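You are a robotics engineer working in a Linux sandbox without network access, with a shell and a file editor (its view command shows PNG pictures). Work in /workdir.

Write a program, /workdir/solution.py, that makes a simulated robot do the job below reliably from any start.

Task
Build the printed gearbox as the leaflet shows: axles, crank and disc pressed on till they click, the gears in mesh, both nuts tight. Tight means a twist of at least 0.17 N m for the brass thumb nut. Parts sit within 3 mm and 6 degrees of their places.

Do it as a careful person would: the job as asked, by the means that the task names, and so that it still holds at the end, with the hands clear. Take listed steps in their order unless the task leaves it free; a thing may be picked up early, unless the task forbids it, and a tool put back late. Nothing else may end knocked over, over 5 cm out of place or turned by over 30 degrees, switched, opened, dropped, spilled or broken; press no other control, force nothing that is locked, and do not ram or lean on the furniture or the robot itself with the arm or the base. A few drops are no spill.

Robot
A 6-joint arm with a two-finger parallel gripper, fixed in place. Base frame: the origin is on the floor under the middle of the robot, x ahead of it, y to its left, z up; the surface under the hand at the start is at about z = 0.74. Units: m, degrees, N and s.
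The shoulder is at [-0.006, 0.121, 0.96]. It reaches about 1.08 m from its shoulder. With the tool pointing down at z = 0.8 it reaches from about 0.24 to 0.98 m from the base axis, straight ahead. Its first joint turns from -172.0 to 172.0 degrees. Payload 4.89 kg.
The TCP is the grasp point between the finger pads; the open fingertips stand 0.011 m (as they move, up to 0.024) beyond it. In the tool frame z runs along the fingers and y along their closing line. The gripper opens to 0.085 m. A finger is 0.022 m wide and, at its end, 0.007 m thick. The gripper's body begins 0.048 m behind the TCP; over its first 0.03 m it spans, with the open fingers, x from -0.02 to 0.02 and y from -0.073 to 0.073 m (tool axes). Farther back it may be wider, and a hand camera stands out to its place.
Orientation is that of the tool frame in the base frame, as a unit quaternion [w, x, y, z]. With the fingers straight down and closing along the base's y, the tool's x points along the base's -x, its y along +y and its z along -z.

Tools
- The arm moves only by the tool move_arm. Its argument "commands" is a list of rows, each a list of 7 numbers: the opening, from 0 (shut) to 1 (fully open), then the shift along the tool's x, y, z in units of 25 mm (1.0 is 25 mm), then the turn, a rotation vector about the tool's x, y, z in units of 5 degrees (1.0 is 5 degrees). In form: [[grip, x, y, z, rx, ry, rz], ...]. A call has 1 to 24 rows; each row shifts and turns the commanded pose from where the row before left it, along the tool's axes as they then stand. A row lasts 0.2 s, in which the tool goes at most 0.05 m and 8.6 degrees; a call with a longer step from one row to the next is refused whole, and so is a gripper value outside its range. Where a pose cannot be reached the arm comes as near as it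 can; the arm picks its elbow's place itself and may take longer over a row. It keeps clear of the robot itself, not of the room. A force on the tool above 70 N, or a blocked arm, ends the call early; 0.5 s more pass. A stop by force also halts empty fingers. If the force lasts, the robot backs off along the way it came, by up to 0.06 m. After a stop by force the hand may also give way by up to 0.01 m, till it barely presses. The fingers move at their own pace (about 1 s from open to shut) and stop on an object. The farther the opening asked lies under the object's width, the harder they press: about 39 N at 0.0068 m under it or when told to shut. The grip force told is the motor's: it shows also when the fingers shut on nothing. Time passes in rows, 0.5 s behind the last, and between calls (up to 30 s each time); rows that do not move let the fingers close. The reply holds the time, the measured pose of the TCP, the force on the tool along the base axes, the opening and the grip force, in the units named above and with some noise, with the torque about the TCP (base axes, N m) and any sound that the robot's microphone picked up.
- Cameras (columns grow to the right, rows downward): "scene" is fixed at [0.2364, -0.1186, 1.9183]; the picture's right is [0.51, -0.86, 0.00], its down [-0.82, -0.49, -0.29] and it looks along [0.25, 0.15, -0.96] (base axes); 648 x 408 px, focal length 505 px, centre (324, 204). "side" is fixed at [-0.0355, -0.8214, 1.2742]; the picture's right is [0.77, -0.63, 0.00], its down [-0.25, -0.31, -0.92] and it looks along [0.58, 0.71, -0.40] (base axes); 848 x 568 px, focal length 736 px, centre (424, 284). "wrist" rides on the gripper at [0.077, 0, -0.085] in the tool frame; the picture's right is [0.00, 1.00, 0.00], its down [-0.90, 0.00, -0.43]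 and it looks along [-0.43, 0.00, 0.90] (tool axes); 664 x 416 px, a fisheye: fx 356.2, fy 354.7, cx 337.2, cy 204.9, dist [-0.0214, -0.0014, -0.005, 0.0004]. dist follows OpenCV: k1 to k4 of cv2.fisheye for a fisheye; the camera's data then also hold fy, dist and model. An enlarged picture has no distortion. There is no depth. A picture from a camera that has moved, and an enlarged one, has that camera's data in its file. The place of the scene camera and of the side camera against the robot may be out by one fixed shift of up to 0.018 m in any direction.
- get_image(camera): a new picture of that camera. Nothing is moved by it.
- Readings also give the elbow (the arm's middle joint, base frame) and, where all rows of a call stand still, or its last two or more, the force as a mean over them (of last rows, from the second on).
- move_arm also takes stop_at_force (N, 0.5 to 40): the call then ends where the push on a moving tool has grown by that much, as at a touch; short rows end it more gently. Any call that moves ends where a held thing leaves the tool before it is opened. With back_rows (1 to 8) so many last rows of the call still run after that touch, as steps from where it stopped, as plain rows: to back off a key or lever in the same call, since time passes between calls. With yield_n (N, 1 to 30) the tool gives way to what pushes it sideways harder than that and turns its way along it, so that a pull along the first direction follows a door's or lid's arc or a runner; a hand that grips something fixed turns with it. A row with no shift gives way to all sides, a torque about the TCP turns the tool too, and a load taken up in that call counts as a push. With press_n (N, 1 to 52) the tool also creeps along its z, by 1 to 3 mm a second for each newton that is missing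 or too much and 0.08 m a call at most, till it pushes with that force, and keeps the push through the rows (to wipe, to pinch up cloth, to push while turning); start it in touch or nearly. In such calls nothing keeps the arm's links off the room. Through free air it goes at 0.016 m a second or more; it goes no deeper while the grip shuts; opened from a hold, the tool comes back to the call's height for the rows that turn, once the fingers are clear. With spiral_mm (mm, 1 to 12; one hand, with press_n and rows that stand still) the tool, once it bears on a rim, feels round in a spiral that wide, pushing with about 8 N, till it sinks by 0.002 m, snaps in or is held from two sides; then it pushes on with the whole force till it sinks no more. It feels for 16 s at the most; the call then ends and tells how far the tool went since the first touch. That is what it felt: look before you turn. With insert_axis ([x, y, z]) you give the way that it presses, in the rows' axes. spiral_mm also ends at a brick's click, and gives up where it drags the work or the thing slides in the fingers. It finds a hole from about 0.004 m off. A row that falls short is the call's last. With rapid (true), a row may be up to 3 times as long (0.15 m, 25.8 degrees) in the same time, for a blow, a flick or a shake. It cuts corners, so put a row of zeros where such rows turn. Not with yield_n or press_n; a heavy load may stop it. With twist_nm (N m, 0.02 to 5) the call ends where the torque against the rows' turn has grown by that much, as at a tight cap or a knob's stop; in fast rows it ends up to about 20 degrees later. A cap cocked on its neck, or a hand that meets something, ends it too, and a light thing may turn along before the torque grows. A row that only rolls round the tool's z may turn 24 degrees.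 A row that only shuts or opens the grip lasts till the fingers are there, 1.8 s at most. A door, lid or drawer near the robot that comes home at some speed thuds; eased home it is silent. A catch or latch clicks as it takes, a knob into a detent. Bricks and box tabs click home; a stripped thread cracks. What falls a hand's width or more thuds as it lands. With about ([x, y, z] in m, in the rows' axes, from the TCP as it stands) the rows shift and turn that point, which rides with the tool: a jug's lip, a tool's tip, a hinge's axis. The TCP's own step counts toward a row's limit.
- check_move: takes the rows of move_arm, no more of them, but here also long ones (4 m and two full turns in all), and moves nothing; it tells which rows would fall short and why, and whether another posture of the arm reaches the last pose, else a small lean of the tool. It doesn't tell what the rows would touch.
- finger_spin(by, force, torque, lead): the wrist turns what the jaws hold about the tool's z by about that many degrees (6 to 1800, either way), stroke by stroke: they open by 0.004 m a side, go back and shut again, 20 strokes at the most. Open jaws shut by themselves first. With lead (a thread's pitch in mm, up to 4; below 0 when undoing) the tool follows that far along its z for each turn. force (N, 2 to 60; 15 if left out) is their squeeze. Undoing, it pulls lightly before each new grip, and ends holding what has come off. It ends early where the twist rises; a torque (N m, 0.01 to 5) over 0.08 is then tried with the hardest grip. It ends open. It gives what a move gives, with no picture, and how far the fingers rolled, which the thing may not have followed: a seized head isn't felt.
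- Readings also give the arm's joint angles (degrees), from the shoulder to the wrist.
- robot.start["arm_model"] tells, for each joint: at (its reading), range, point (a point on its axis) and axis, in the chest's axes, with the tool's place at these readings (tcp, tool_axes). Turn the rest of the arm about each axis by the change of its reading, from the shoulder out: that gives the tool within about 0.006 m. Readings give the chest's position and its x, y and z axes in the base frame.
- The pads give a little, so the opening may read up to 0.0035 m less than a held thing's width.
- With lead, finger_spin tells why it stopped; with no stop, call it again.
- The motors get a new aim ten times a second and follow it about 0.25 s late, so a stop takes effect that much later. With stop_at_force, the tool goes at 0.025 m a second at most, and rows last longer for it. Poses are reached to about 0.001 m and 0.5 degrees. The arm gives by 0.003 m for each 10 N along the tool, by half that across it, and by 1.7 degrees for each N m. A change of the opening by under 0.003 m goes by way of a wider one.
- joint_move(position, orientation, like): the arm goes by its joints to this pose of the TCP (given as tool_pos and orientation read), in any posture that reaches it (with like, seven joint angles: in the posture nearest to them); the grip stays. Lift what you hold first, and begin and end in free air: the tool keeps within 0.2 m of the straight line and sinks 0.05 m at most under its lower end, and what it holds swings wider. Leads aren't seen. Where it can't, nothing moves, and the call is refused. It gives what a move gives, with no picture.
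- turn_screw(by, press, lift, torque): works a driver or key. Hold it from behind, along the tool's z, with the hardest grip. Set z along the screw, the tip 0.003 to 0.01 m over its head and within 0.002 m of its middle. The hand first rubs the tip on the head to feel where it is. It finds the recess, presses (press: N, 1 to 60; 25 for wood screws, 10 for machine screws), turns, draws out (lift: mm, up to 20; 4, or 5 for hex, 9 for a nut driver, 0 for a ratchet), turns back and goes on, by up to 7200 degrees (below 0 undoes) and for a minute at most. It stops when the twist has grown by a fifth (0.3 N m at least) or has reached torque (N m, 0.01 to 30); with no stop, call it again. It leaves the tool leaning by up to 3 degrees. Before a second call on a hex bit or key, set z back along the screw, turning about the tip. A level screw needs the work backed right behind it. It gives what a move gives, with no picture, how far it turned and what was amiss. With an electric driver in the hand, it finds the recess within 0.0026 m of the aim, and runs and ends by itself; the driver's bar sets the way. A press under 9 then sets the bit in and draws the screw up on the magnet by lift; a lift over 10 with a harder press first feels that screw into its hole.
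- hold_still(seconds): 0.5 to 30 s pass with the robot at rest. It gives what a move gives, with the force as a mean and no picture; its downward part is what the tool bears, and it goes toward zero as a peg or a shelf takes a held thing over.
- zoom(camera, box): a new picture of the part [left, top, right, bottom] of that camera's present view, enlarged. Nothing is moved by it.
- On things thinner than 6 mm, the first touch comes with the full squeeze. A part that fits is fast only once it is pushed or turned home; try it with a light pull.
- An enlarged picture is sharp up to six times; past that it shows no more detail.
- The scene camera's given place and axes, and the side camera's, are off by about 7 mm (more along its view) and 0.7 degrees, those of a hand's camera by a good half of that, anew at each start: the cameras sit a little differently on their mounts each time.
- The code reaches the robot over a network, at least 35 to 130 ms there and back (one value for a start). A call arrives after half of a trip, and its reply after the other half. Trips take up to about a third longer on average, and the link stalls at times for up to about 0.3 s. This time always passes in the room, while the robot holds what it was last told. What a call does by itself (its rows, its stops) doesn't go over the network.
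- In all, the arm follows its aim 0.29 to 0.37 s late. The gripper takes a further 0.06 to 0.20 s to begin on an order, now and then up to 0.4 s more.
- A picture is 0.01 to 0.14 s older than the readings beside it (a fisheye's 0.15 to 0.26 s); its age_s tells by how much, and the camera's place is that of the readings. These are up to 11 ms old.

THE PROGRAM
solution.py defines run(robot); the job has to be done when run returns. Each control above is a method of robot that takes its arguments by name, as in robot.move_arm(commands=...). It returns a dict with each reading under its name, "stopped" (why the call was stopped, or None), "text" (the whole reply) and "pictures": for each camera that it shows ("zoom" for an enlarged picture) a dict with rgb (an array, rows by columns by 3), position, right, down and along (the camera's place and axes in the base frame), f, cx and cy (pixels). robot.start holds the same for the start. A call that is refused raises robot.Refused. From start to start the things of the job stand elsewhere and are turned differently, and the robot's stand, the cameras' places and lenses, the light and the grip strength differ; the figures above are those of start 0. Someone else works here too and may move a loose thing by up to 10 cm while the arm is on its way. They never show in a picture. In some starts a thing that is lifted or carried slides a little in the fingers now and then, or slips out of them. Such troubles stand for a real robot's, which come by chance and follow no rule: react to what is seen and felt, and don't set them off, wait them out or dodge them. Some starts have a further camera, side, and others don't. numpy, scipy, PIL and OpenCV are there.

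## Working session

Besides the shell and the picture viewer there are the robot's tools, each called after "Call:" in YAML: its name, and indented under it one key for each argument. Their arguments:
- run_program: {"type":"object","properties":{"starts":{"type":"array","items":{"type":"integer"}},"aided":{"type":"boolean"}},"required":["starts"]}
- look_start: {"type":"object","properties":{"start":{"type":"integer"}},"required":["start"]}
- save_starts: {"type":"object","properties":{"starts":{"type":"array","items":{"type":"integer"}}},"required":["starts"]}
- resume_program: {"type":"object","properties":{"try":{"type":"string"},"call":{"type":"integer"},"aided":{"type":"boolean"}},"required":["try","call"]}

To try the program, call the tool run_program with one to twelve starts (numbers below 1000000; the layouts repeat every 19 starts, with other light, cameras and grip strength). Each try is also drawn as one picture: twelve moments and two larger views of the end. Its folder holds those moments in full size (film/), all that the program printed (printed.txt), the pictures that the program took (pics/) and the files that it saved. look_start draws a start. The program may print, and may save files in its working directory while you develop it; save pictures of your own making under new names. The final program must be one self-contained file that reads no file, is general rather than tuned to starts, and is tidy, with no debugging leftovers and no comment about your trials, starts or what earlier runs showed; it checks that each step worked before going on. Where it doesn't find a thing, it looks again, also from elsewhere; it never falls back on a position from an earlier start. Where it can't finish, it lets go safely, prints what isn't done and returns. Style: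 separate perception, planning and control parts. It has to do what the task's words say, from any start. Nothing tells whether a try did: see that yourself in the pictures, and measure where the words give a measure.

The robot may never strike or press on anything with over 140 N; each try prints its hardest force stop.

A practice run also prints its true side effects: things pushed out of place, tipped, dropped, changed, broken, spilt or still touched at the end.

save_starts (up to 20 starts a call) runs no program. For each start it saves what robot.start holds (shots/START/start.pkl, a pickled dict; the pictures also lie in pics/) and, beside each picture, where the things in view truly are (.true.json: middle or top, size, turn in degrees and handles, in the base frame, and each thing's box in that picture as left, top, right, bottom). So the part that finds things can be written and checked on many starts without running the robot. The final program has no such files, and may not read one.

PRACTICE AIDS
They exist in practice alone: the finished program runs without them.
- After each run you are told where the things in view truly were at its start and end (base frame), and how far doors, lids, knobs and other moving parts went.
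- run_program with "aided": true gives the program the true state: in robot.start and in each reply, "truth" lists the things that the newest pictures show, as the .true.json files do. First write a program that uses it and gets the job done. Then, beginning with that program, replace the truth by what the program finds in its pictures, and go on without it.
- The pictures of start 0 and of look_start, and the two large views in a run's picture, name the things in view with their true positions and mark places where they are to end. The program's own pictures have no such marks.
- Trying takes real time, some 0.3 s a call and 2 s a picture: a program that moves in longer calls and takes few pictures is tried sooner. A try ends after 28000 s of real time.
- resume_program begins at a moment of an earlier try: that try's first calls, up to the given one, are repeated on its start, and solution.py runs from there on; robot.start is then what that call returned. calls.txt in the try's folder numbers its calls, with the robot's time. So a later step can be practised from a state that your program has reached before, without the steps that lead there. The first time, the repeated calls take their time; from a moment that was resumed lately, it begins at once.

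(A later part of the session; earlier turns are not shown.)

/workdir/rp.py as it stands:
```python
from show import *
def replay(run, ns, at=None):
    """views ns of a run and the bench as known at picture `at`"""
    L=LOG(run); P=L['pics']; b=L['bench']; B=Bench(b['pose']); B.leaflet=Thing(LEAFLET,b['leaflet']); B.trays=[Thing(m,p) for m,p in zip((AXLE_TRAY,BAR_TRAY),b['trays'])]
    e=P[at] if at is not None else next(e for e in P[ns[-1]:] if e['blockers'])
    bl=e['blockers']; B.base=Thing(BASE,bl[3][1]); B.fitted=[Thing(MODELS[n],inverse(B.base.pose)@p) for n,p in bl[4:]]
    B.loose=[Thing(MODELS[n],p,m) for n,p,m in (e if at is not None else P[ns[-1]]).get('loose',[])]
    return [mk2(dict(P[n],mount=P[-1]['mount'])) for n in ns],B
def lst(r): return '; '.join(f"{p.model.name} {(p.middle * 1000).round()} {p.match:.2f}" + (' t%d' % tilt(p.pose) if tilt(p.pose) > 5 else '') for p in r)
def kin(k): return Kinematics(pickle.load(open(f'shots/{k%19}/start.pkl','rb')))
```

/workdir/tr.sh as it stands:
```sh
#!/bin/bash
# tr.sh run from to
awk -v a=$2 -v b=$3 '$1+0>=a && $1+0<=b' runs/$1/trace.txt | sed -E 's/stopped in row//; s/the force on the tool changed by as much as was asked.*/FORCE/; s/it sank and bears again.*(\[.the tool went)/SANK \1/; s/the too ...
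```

```bash
cd /workdir && ./tr.sh 024_start6 709 775 170 | grep -v "send<" | head -50; grep -hE "send<set_fingers|set_fingers" runs/024_start17/trace.txt | head -5 | cut -c1-200; for k in 17 14 11; do ./tr.sh 024_start$k 0 2000 200 | grep -E "in hand|!!| grip " | awk '$1>370' | head -40; done
```

```text
 709.8 !! the axle at x = 19 mm: it did not click
 712.1 TRUTH [743. 373. 744.] t90 y23.0; [776. 291. 790.] t25 y-32.0; [734. 264. 783.] t180 y-143.0
 712.1 pic 104 on_pin
 712.1 base True base [753.1 271.8 738.7] yaw 22.3 tilt 0.0 m 0.79
 712.1 on pin axle [ 0.1 -0. -0.8] yaw 0.0 m 0.12
 724.4 pic 105 on_pin
 724.4 base True base [753. 272.3 738.7] yaw 22.3 tilt 0.0 m 0.79
 724.4 on pin axle [ 0.1 -0. -0.7] yaw 0.0 m 0.17
 732.1 pic 106 on_pin
 732.1 base True base [753.5 271.6 738.7] yaw 22.3 tilt 0.0 m 0.80
 732.1 on pin axle [-0. 0. -0.9] yaw 0.0 m 0.04
 736.4 pic 107 scan<scan_around
 739.6 pic 108 scan<scan_around
 744.7 pic 109 scan<scan_around
 744.7 resting 2s axle [745. 374. 743.] 0.87 t90
 744.7 landed 1s 
 751.3 pic 110 close_up<examine
 751.3 fit axle [755.6 340.9 742.7] yaw -246.6 tilt 90.0 m 0.65
 755.5 pic 111 close_up<examine
 755.5 fit axle [758. 341.1 742.7] yaw -244.6 tilt 90.0 m 0.42
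 762.4 pic 112 close_up<examine
 762.4 fit axle [755.4 341. 742.7] yaw -248.0 tilt 90.0 m 0.38
 762.4 fit axle [756.3 340.2 742.7] yaw -246.1 tilt 90.0 m 0.45
 762.4 anyhow 2s axle [757.6 341.2 743.6] yaw -246.8 tilt 89.9 m 0.73
 762.4 !! the axle at x = 19 mm: it is no longer where it was
 773.0 pic 113 scan<scan_around
   89.3    send<set_fingers [822.6 217.2 883.7]  F [-0.1, 0.1, -0.2] Mz 0.0 gap 0.0221 0.0  
   95.8    send<set_fingers [815.4 214.4 814.5]  F [-0.1, -0.2, 0.4] Mz 0.01 gap 0.0081 31.8  
  109.7    send<set_fingers [653.4 -47.  891.8]  F [-0.4, 0.2, -1.0] Mz 0.02 gap 0.0102 0.1  
  113.2    send<set_fingers [653.4 -47.  891.8]  F [-0.5, -0.7, -0.5] Mz -0.01 gap 0.0846 0.0  
  166.6    send<set_fingers [663.8 -55.1 899.8]  F [-0.5, 0.7, -0.3] Mz -0.02 gap 0.022 0.1  
 434.5 grip 4s pitch 8 yaw -95 held [-55.1 0. 32.5] w 0.008 o 0.022 direct True cost 15.1
 450.7 in hand axle moved [-0.1 0.2 0. ] tilt 89.6 m 0.68 (was 0.90)
 462.1 in hand axle moved [0. 0.1 0.3] tilt 0.0 m 0.54 (was 0.68)
 464.4 in hand axle moved [ 0. -0.1 -0.1] tilt 0.0 m 0.49 (was 0.54)
 464.4 in hand SWING axle moved [ 0. -0.1 -0.1] tilt 0.0 m 0.49 (was 0.54)
 509.5 !! the axle at x = 58 mm: it stuck 11 mm above its place
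 514.3 in hand axle SLID moved [ 0. -0.7 3.5] tilt 0.0 m 0.61 (was 0.49)
 516.6 in hand axle moved [ 0. 0.6 -0. ] tilt 0.0 m 0.59 (was 0.61)
 572.4 !! the axle at x = 58 mm: it stuck 8 mm above its place
 581.9 in hand axle SLID moved [ 0. -0.5 3.4] tilt 90.2 m 0.61 (was 0.59)
 585.3 in hand axle moved [-0. 0.1 0.3] tilt 90.2 m 0.75 (was 0.61)
 602.0 grip 1s pitch 45 yaw 9 held [30.9 0. 61.9] w 0.008 o 0.022 direct True cost 8.3
 614.7 in hand axle moved [-0.2 -0.6 -0.2] tilt 90.0 m 0.83 (was 0.93)
 624.3 in hand axle moved [ 0. -0. -0.] tilt 0.0 m 0.75 (was 0.83)
 626.5 in hand axle moved [0. 0. 0.] tilt 0.0 m 0.56 (was 0.75)
 667.2 !! the axle at x = 58 mm: it stuck 11 mm above its place
 671.9 in hand axle SLID moved [ 0. 0.4 -4.6] tilt 0.0 m 0.67 (was 0.56)
 674.6 in hand axle moved [ 0. -0. 0.] tilt 0.0 m 0.62 (was 0.67)
 676.9 in hand axle moved [ 0. -0.4 0. ] tilt 0.0 m 0.57 (was 0.62)
 723.6 !! the axle at x = 58 mm: it stuck 11 mm above its place
 733.5 in hand axle SLID moved [ 0. 0. -4.6] tilt 84.7 m 0.50 (was 0.57)
 736.7 in hand axle SLID moved [ 0. 0.1 -12.1] tilt 80.1 m 0.56 (was 0.50)
 761.1 grip 1s pitch 45 yaw 10 held [30.9 -0. 61.9] w 0.008 o 0.022 direct True cost 8.3
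 773.9 in hand axle moved [ 0.1 -0. 0.1] tilt 90.0 m 0.64 (was 0.94)
 783.3 in hand axle moved [-0. -0.1 -0. ] tilt 0.0 m 0.67 (was 0.64)
 785.6 in hand axle moved [ 0. -0.2 0. ] tilt 0.0 m 0.64 (was 0.67)
 807.9 !! Stopped: short build done
 807.9 !! Not done: the short spacer at x = -19 mm, the medium spacer at x = 19 mm, the long spacer at x = 58 mm, the pinion at x = -58 mm, the blue gear at x = -19 mm, the green gear at x = 19 mm, th
 438.2 grip 0s pitch 45 yaw -54 held [30.9 0. 61.9] w 0.008 o 0.022 direct True cost 8.3
 451.6 in hand axle moved [ 0.1 -0.1 0.1] tilt 90.0 m 0.81 (was 0.92)
 463.2 in hand axle moved [-0. 0.1 -0. ] tilt 0.0 m 0.73 (was 0.81)
 465.3 in hand axle moved [ 0. -0. -0.] tilt 0.0 m 0.67 (was 0.73)
 483.1 grip 0s pitch 0 yaw 30 held [ 0. 0. 69.] w 0.008 o 0.022 direct True cost 0.0
 491.1 in hand axle moved [-0.2 0.1 0. ] tilt 0.0 m 0.57 (was 0.78)
 499.9 !! INDUCED DROP axle 1 mm aside
 503.4 !! the axle at x = 58 mm: it slipped out of the fingers
 829.3 grip 20s pitch 0 yaw -7 held [-45.9 0. 31.6] w 0.008 o 0.022 direct True cost 11.0
 863.3 in hand axle moved [ 0.1 -0.2 -0. ] tilt 69.5 m 0.79 (was 0.91)
 873.9 in hand axle SLID moved [-0. 0.1 -1.1] tilt 0.0 m 0.67 (was 0.79)
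 876.0 in hand axle SLID moved [ 0. -0.2 1. ] tilt 0.0 m 0.55 (was 0.67)
 912.0 !! the axle at x = 58 mm: it stuck 27 mm above its place
 916.2 in hand axle SLID moved [ 0. -0.6 -0.8] tilt 0.0 m 0.60 (was 0.55)
 918.3 in hand axle moved [-0. 0. -0.] tilt 0.0 m 0.61 (was 0.60)
 948.6 !! the axle at x = 58 mm: it stuck 11 mm above its place
 960.3 in hand axle moved [-0. 0.2 0. ] tilt 80.2 m 0.63 (was 0.61)
 963.3 in hand axle SLID moved [0. 0. 0.8] tilt 80.1 m 0.68 (was 0.63)
 978.9 grip 1s pitch 45 yaw 6 held [-30.9 0. 61.9] w 0.008 o 0.022 direct True cost 8.3
 991.1 in hand axle SLID moved [ 0.2 -0.9 -0.2] tilt 90.0 m 0.82 (was 0.84)
 1000.1 in hand axle moved [ 0. -0.1 -0.7] tilt 0.8 m 0.86 (was 0.82)
 1002.2 in hand axle moved [ 0. -0. 0.1] tilt 0.0 m 0.76 (was 0.86)
 1022.5 !! Stopped: short build done
 1022.5 !! Not done: the short spacer at x = -19 mm, the medium spacer at x = 19 mm, the long spacer at x = 58 mm, the pinion at x = -58 mm, the blue gear at x = -19 mm, the green gear at x = 19 mm, t
 374.4 in hand axle moved [-0.2 0.1 0. ] tilt 0.0 m 0.77 (was 0.88)
 376.2 !! INDUCED DROP axle row 9 of 21
 381.0 !! the axle at x = 19 mm: it slipped out of the fingers
 459.0 grip 7s pitch 45 yaw 86 held [-43.8 0. 45.1] w 0.008 o 0.022 direct True cost 9.4
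 482.8 in hand axle SLID moved [-0.7 -0.3 0.7] tilt 107.7 m 0.64 (was 0.92)
 494.7 in hand axle moved [ 0. -0. -0.4] tilt 0.0 m 0.57 (was 0.64)
 496.9 in hand axle moved [ 0. -0. -0.] tilt 0.0 m 0.65 (was 0.57)
 516.7 grip 0s pitch 0 yaw 30 held [ 0. 0. 69.] w 0.008 o 0.022 direct True cost 0.0
 525.5 in hand axle SLID moved [-0.9 0.2 -0. ] tilt 0.0 m 0.68 (was 0.80)
 534.0 !! INDUCED DROP axle 1 mm aside
 537.8 !! the axle at x = 58 mm: it slipped out of the fingers
 623.5 grip 10s pitch 24 yaw -20 held [-50.2 -0. 57. ] w 0.008 o 0.022 direct True cost 16.1
 644.6 !! the axle at x = 58 mm: the fingers met something
 670.3 grip 11s pitch 24 yaw -20 held [-50.1 -0. 56.9] w 0.008 o 0.015 direct True cost 21.0
 694.3 !! the axle at x = 58 mm: the fingers met something
 721.7 grip 11s pitch 16 yaw -19 held [-56.6 0. 48.9] w 0.008 o 0.022 direct True cost 24.9
 748.5 in hand axle SLID moved [-0.8 -0.5 0.2] tilt 82.5 m 0.51 (was 0.65)
 755.0 in hand axle SLID moved [-0. 0.2 -0.8] tilt 0.2 m 0.52 (was 0.51)
 757.2 in hand axle SLID moved [-0. -0.2 0.8] tilt 0.0 m 0.56 (was 0.52)
 785.6 !! the axle at x = 58 mm: it stuck 6 mm above its place
 790.2 in hand axle moved [0. 0.1 0.1] tilt 0.0 m 0.57 (was 0.56)
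 792.9 in hand axle moved [ 0. -0. 0.] tilt 0.0 m 0.54 (was 0.57)
 795.0 in hand axle SLID moved [ 0. -0.3 2. ] tilt 0.0 m 0.47 (was 0.54)
 795.0 in hand SWING axle SLID moved [-5.1 -0.1 -4.4] tilt 7.5 m 0.66 (was 0.54)
 815.2 !! the axle at x = 58 mm: it did not click
 912.8 grip 2s pitch 16 yaw 1 held [-51.9 0. 39.1] w 0.008 o 0.022 direct True cost 11.4
 928.4 in hand axle moved [ 0.6 0.1 -0.2] tilt 90.0 m 0.84 (was 0.77)
 935.2 in hand axle moved [ 0. -0.2 -0.4] tilt 0.8 m 0.67 (was 0.84)
 937.4 in hand axle moved [-0. 0.3 0.4] tilt 0.7 m 0.68 (was 0.67)
 959.3 !! Stopped: short build done
 959.3 !! Not done: the short spacer at x = -19 mm, the medium spacer at x = 19 mm, the long spacer at x = 58 mm, the pinion at x = -58 mm, the blue gear at x = -19 mm, the green gear at x = 19 mm, th
```

```bash
cd /workdir && ls -la && wc -l src/*.py final_a.py
```

```text
total 916
drwxr-xr-x  15 agent agent   4096 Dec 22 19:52 .
drwxr-xr-x  22 root  root    4096 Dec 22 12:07 ..
-rw-r--r--   1 agent agent    279 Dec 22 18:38 axcases.pkl
-rw-r--r--   1 agent agent   3383 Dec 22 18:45 axd.py
-rw-r--r--   1 agent agent    482 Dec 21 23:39 cal005.pkl
-rw-r--r--   1 agent agent   6278 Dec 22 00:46 cal010.pkl
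-rw-r--r--   1 agent agent     30 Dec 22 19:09 cfg.py
-rw-r--r--   1 agent agent   1898 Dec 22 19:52 chg.py
-rw-r--r--   1 agent agent   1040 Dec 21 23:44 dev.py
-rw-r--r--   1 agent agent    625 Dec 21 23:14 e1.py
-rw-r--r--   1 agent agent   2006 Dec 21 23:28 e2.py
-rw-r--r--   1 agent agent   1521 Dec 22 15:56 e3.py
-rw-r--r--   1 agent agent   2334 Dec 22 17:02 e4.py
-rw-r--r--   1 agent agent   2728 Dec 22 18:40 e5.py
-rw-r--r--   1 agent agent   4780 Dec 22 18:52 e6.py
-rw-r--r--   1 agent agent   1183 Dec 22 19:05 e7.py
-rw-r--r--   1 agent agent    313 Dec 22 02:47 ed.py
-rw-r--r--   1 agent agent    526 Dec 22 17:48 endv.py
-rw-r--r--   1 agent agent 113925 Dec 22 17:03 final_a.py
-rw-r--r--   1 agent agent  12434 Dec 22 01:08 fix010.pkl
-rw-r--r--   1 agent agent   2033 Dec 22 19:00 fp.py
-rw-r--r--   1 agent agent   2483 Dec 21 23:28 lib0.py
-rw-r--r--   1 agent agent    236 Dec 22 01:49 mk.py
-rw-r--r--   1 agent agent    344 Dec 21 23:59 mkx.py
-rw-r--r--   1 agent agent    600 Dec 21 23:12 mont.py
-rw-r--r--   1 agent agent   1359 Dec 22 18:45 new.txt
drwxr-xr-x   2 agent agent   4096 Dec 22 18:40 old
-rw-r--r--   1 agent agent   3155 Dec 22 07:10 p1.py
-rw-r--r--   1 agent agent   1007 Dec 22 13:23 p10.py
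-rw-r--r--   1 agent agent   2775 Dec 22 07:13 p2.py
-rw-r--r--   1 agent agent   5393 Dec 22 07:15 p3.py
-rw-r--r--   1 agent agent   1026 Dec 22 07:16 p4.py
-rw-r--r--   1 agent agent   2110 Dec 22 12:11 p5.py
-rw-r--r--   1 agent agent    966 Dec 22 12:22 p6.py
-rw-r--r--   1 agent agent    736 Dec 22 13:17 p7.py
-rw-r--r--   1 agent agent   2954 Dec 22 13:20 p8.py
-rw-r--r--   1 agent agent   1160 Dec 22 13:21 p9.py
drwxr-xr-x   2 agent agent   4096 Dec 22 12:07 pics
-rw-r--r--   1 agent agent    584 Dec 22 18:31 pv.py
-rw-r--r--   1 agent agent    888 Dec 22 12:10 rp.py
drwxr-xr-x 125 agent agent   4096 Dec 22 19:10 runs
drwxr-xr-x  21 agent agent   4096 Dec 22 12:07 shots
-rw-r--r--   1 agent agent    729 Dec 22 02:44 show.py
-rw-r--r--   1 agent agent 126479 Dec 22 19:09 solution.py
drwxr-xr-x   2 agent agent   4096 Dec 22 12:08 src
drwxr-xr-x   2 agent agent   4096 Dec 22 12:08 src_014
drwxr-xr-x   2 agent agent   4096 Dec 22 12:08 src_016
drwxr-xr-x   2 agent agent   4096 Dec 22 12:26 src_018
drwxr-xr-x   2 agent agent   4096 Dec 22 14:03 src_019
drwxr-xr-x   2 agent agent   4096 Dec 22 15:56 src_020
drwxr-xr-x   2 agent agent   4096 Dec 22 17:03 src_021
drwxr-xr-x   3 agent agent   4096 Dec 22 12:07 start0
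-rw-r--r--   1 agent agent    877 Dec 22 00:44 sv.py
-rw-r--r--   1 agent agent    484 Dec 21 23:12 t1.py
-rw-r--r--   1 agent agent   3811 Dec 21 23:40 t10.py
-rw-r--r--   1 agent agent    468 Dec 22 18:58 t100.py
-rw-r--r--   1 agent agent    343 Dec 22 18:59 t101.py
-rw-r--r--   1 agent agent    940 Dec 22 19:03 t102.py
-rw-r--r--   1 agent agent   1439 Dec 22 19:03 t103.py
-rw-r--r--   1 agent agent    687 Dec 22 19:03 t104.py
-rw-r--r--   1 agent agent    414 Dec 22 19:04 t105.py
-rw-r--r--   1 agent agent   1207 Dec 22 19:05 t106.py
-rw-r--r--   1 agent agent    940 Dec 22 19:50 t107.py
-rw-r--r--   1 agent agent    489 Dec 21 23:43 t11.py
-rw-r--r--   1 agent agent    651 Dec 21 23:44 t12.py
-rw-r--r--   1 agent agent    586 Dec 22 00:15 t13.py
-rw-r--r--   1 agent agent   2593 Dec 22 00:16 t14.py
-rw-r--r--   1 agent agent    711 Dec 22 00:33 t15.py
-rw-r--r--   1 agent agent   1601 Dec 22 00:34 t16.py
-rw-r--r--   1 agent agent    474 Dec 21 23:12 t2.py
-rw-r--r--   1 agent agent    661 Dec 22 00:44 t20.py
-rw-r--r--   1 agent agent   1684 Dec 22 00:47 t21.py
-rw-r--r--   1 agent agent   1076 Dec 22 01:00 t22.py
-rw-r--r--   1 agent agent    813 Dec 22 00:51 t23.py
-rw-r--r--   1 agent agent    484 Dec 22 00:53 t24.py
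-rw-r--r--   1 agent agent   1434 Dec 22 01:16 t25.py
-rw-r--r--   1 agent agent    464 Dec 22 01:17 t26.py
-rw-r--r--   1 agent agent    736 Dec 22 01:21 t27.py
-rw-r--r--   1 agent agent    330 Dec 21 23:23 t3.py
-rw-r--r--   1 agent agent   2754 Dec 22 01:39 t30.py
-rw-r--r--   1 agent agent    854 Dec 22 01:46 t31.py
-rw-r--r--   1 agent agent   1122 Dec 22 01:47 t32.py
-rw-r--r--   1 agent agent    982 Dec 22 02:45 t33.py
-rw-r--r--   1 agent agent   1331 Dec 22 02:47 t34.py
-rw-r--r--   1 agent agent    817 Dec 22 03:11 t35.py
-rw-r--r--   1 agent agent   3021 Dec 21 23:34 t4.py
-rw-r--r--   1 agent agent    830 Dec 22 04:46 t40.py
-rw-r--r--   1 agent agent   1539 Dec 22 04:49 t41.py
-rw-r--r--   1 agent agent   1103 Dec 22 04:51 t42.py
-rw-r--r--   1 agent agent    488 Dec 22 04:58 t43.py
-rw-r--r--   1 agent agent    906 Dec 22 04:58 t44.py
-rw-r--r--   1 agent agent    503 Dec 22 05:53 t45.py
-rw-r--r--   1 agent agent    381 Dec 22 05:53 t46.py
-rw-r--r--   1 agent agent    619 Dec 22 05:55 t47.py
-rw-r--r--   1 agent agent    418 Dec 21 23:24 t5.py
-rw-r--r--   1 agent agent   1356 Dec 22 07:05 t50.py
-rw-r--r--   1 agent agent    701 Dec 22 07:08 t51.py
-rw-r--r--   1 agent agent   1215 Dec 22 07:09 t52.py
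-rw-r--r--   1 agent agent    496 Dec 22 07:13 t53.py
-rw-r--r--   1 agent agent    666 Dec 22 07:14 t54.py
-rw-r--r--   1 agent agent    313 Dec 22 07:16 t55.py
-rw-r--r--   1 agent agent   3100 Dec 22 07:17 t56.py
-rw-r--r--   1 agent agent   1013 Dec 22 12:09 t57.py
-rw-r--r--   1 agent agent   1091 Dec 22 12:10 t58.py
-rw-r--r--   1 agent agent    527 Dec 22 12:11 t59.py
-rw-r--r--   1 agent agent    201 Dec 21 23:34 t6.py
-rw-r--r--   1 agent agent    983 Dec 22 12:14 t60.py
-rw-r--r--   1 agent agent   1371 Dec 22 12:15 t61.py
-rw-r--r--   1 agent agent    858 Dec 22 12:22 t62.py
-rw-r--r--   1 agent agent   1077 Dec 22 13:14 t63.py
-rw-r--r--   1 agent agent    790 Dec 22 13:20 t64.py
-rw-r--r--   1 agent agent    555 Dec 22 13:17 t65.py
-rw-r--r--   1 agent agent    611 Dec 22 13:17 t66.py
-rw-r--r--   1 agent agent   1217 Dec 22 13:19 t67.py
-rw-r--r--   1 agent agent   1451 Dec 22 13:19 t68.py
-rw-r--r--   1 agent agent   1101 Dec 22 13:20 t69.py
-rw-r--r--   1 agent agent    763 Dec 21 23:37 t7.py
-rw-r--r--   1 agent agent    572 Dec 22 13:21 t70.py
-rw-r--r--   1 agent agent    742 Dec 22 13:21 t71.py
-rw-r--r--   1 agent agent    764 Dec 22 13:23 t72.py
-rw-r--r--   1 agent agent    945 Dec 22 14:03 t73.py
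-rw-r--r--   1 agent agent    811 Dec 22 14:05 t74.py
-rw-r--r--   1 agent agent    726 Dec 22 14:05 t75.py
-rw-r--r--   1 agent agent    857 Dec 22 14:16 t76.py
-rw-r--r--   1 agent agent    777 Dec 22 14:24 t77.py
-rw-r--r--   1 agent agent    496 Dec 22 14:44 t78.py
-rw-r--r--   1 agent agent    496 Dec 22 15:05 t79.py
-rw-r--r--   1 agent agent   1802 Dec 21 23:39 t8.py
-rw-r--r--   1 agent agent    810 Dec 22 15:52 t80.py
-rw-r--r--   1 agent agent   1671 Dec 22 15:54 t81.py
-rw-r--r--   1 agent agent    625 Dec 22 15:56 t82.py
-rw-r--r--   1 agent agent   1242 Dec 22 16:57 t83.py
-rw-r--r--   1 agent agent   1440 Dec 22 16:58 t84.py
-rw-r--r--   1 agent agent   1493 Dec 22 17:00 t85.py
-rw-r--r--   1 agent agent   1176 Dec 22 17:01 t86.py
-rw-r--r--   1 agent agent    481 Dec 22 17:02 t87.py
-rw-r--r--   1 agent agent   1113 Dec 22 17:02 t88.py
-rw-r--r--   1 agent agent   3103 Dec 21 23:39 t9.py
-rw-r--r--   1 agent agent   1150 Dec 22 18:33 t90.py
-rw-r--r--   1 agent agent    744 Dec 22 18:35 t91.py
-rw-r--r--   1 agent agent    985 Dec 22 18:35 t92.py
-rw-r--r--   1 agent agent   1471 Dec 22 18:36 t93.py
-rw-r--r--   1 agent agent    997 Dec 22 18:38 t94.py
-rw-r--r--   1 agent agent   2449 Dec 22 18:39 t95.py
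-rw-r--r--   1 agent agent    446 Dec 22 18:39 t96.py
-rw-r--r--   1 agent agent    414 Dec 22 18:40 t97.py
-rw-r--r--   1 agent agent    686 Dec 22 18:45 t98.py
-rw-r--r--   1 agent agent   1371 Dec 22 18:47 t99.py
-rw-r--r--   1 agent agent   5930 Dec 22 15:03 tail_dev.py
-rw-r--r--   1 agent agent   2525 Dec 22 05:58 tail_drop.py
-rw-r--r--   1 agent agent   2342 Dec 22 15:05 tail_drop2.py
-rw-r--r--   1 agent agent   1061 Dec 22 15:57 tail_drop3.py
-rw-r--r--   1 agent agent   3552 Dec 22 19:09 tail_drop4.py
-rwxr-xr-x   1 agent agent    330 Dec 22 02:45 tr.sh
-rw-r--r--   1 agent agent      0 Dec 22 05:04 trace.txt
drwxr-xr-x   2 agent agent   4096 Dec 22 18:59 v
-rw-r--r--   1 agent agent   2202 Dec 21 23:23 vis0.py
-rw-r--r--   1 agent agent   5209 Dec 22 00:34 x1.py
-rw-r--r--   1 agent agent   2144 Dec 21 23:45 x1run.py
-rw-r--r--   1 agent agent    899 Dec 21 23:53 x2run.py
-rw-r--r--   1 agent agent   2163 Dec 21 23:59 x3run.py
-rw-r--r--   1 agent agent   3871 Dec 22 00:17 x4run.py
-rw-r--r--   1 agent agent   1989 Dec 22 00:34 x5run.py
    24 src/a_head.py
   278 src/b_geom.py
    90 src/b_models.py
   285 src/c_view.py
   448 src/d_find.py
   163 src/e_arm.py
   295 src/e_plan.py
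   132 src/f_ctl.py
   173 src/g_scout.py
   374 src/h_build.py
  2205 final_a.py
  4467 total
```

```bash
cd /workdir && cp final_a.py solution.py && cat chg.py && cat mk.py
```

```text
from rp import *
def rod(c,t,y):
    return c,t,y
CASES=[('024_start1',65,(615,223,756)),('024_start1',80,(615,223,756)),('024_start5',70,(552,-233,759)),('024_start5',171,(552,-232,759)),('024_start6',129,(776,291,790)),('024_start79',106,(696,176,781)),('024_start14',104,None)]
def case(run,n):
    P=LOG(run)['pics']; ns=[e['n'] for e in P[n:n+9] if 'survey' in e['tag']]
    vs,B=replay(run,ns,ns[-1]); first,_=replay(run,[e['n'] for e in P[:9] if 'survey' in e['tag']],ns[-1]); return first,vs,B
def changes(view, earlier, level):
    pixels = np.stack(np.meshgrid(*map(np.arange, view.size)), -1)
    was = earlier.sample(earlier.features, earlier.project(view.at_height(pixels, level)))[..., 0]
    now = view.features[..., 0]
    drift = cv2.medianBlur(np.clip((now - was) * 200 + 128, 0, 255).astype(np.uint8), 31).astype(np.float32)
    now = now - (drift - 128) / 200
    k=np.ones((3,3),np.uint8)
    return np.maximum(now - cv2.dilate(was, k), cv2.erode(was, k) - now)
if __name__=='__main__':
    out=[]
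    for run,n,c in CASES:
        first,vs,B=case(run,n); row=[]
        if c is None: print(open(f'runs/{run}/trace.txt').read().split('pic 104')[0].split('TRUTH')[-1][:200]); continue
        c=np.array(c)*MM
        for v in best_views([v.behind([B.leaflet]) for v in vs],c,4):
            f=min(first,key=lambda f:length(f.eye-v.eye)); d=changes(v,f,B.table+.015); print(run,round(length(f.eye-v.eye)*1000),round(length(rotation_vector(inverse(f.pose)@v.pose))),end='; ')
            p=v.project(c); T=np.array([[2.5,0,200-2.5*p[0]],[0,2.5,120-2.5*p[1]]])
            g=cv2.cvtColor(np.clip(d*255/.25,0,255).astype(np.uint8),cv2.COLOR_GRAY2BGR)
            row.append(np.vstack([cv2.warpAffine(x,T,(400,240)) for x in (v.rgb[:,:,::-1],g)]))
        print(); out.append(np.hstack(row+[row[0]*0]*(4-len(row))))
    cv2.imwrite('v/a.png',np.vstack([out[i] for i in (0,2,4,5)]))
import sys,glob
s=''.join(open(f).read() for f in sorted(glob.glob('/workdir/src/*.py')))
for f in sys.argv[1:]: s+=open(f).read()
compile(s,'solution.py','exec'); open('/workdir/solution.py','w').write(s); print(s.count('\n'),'lines')
```

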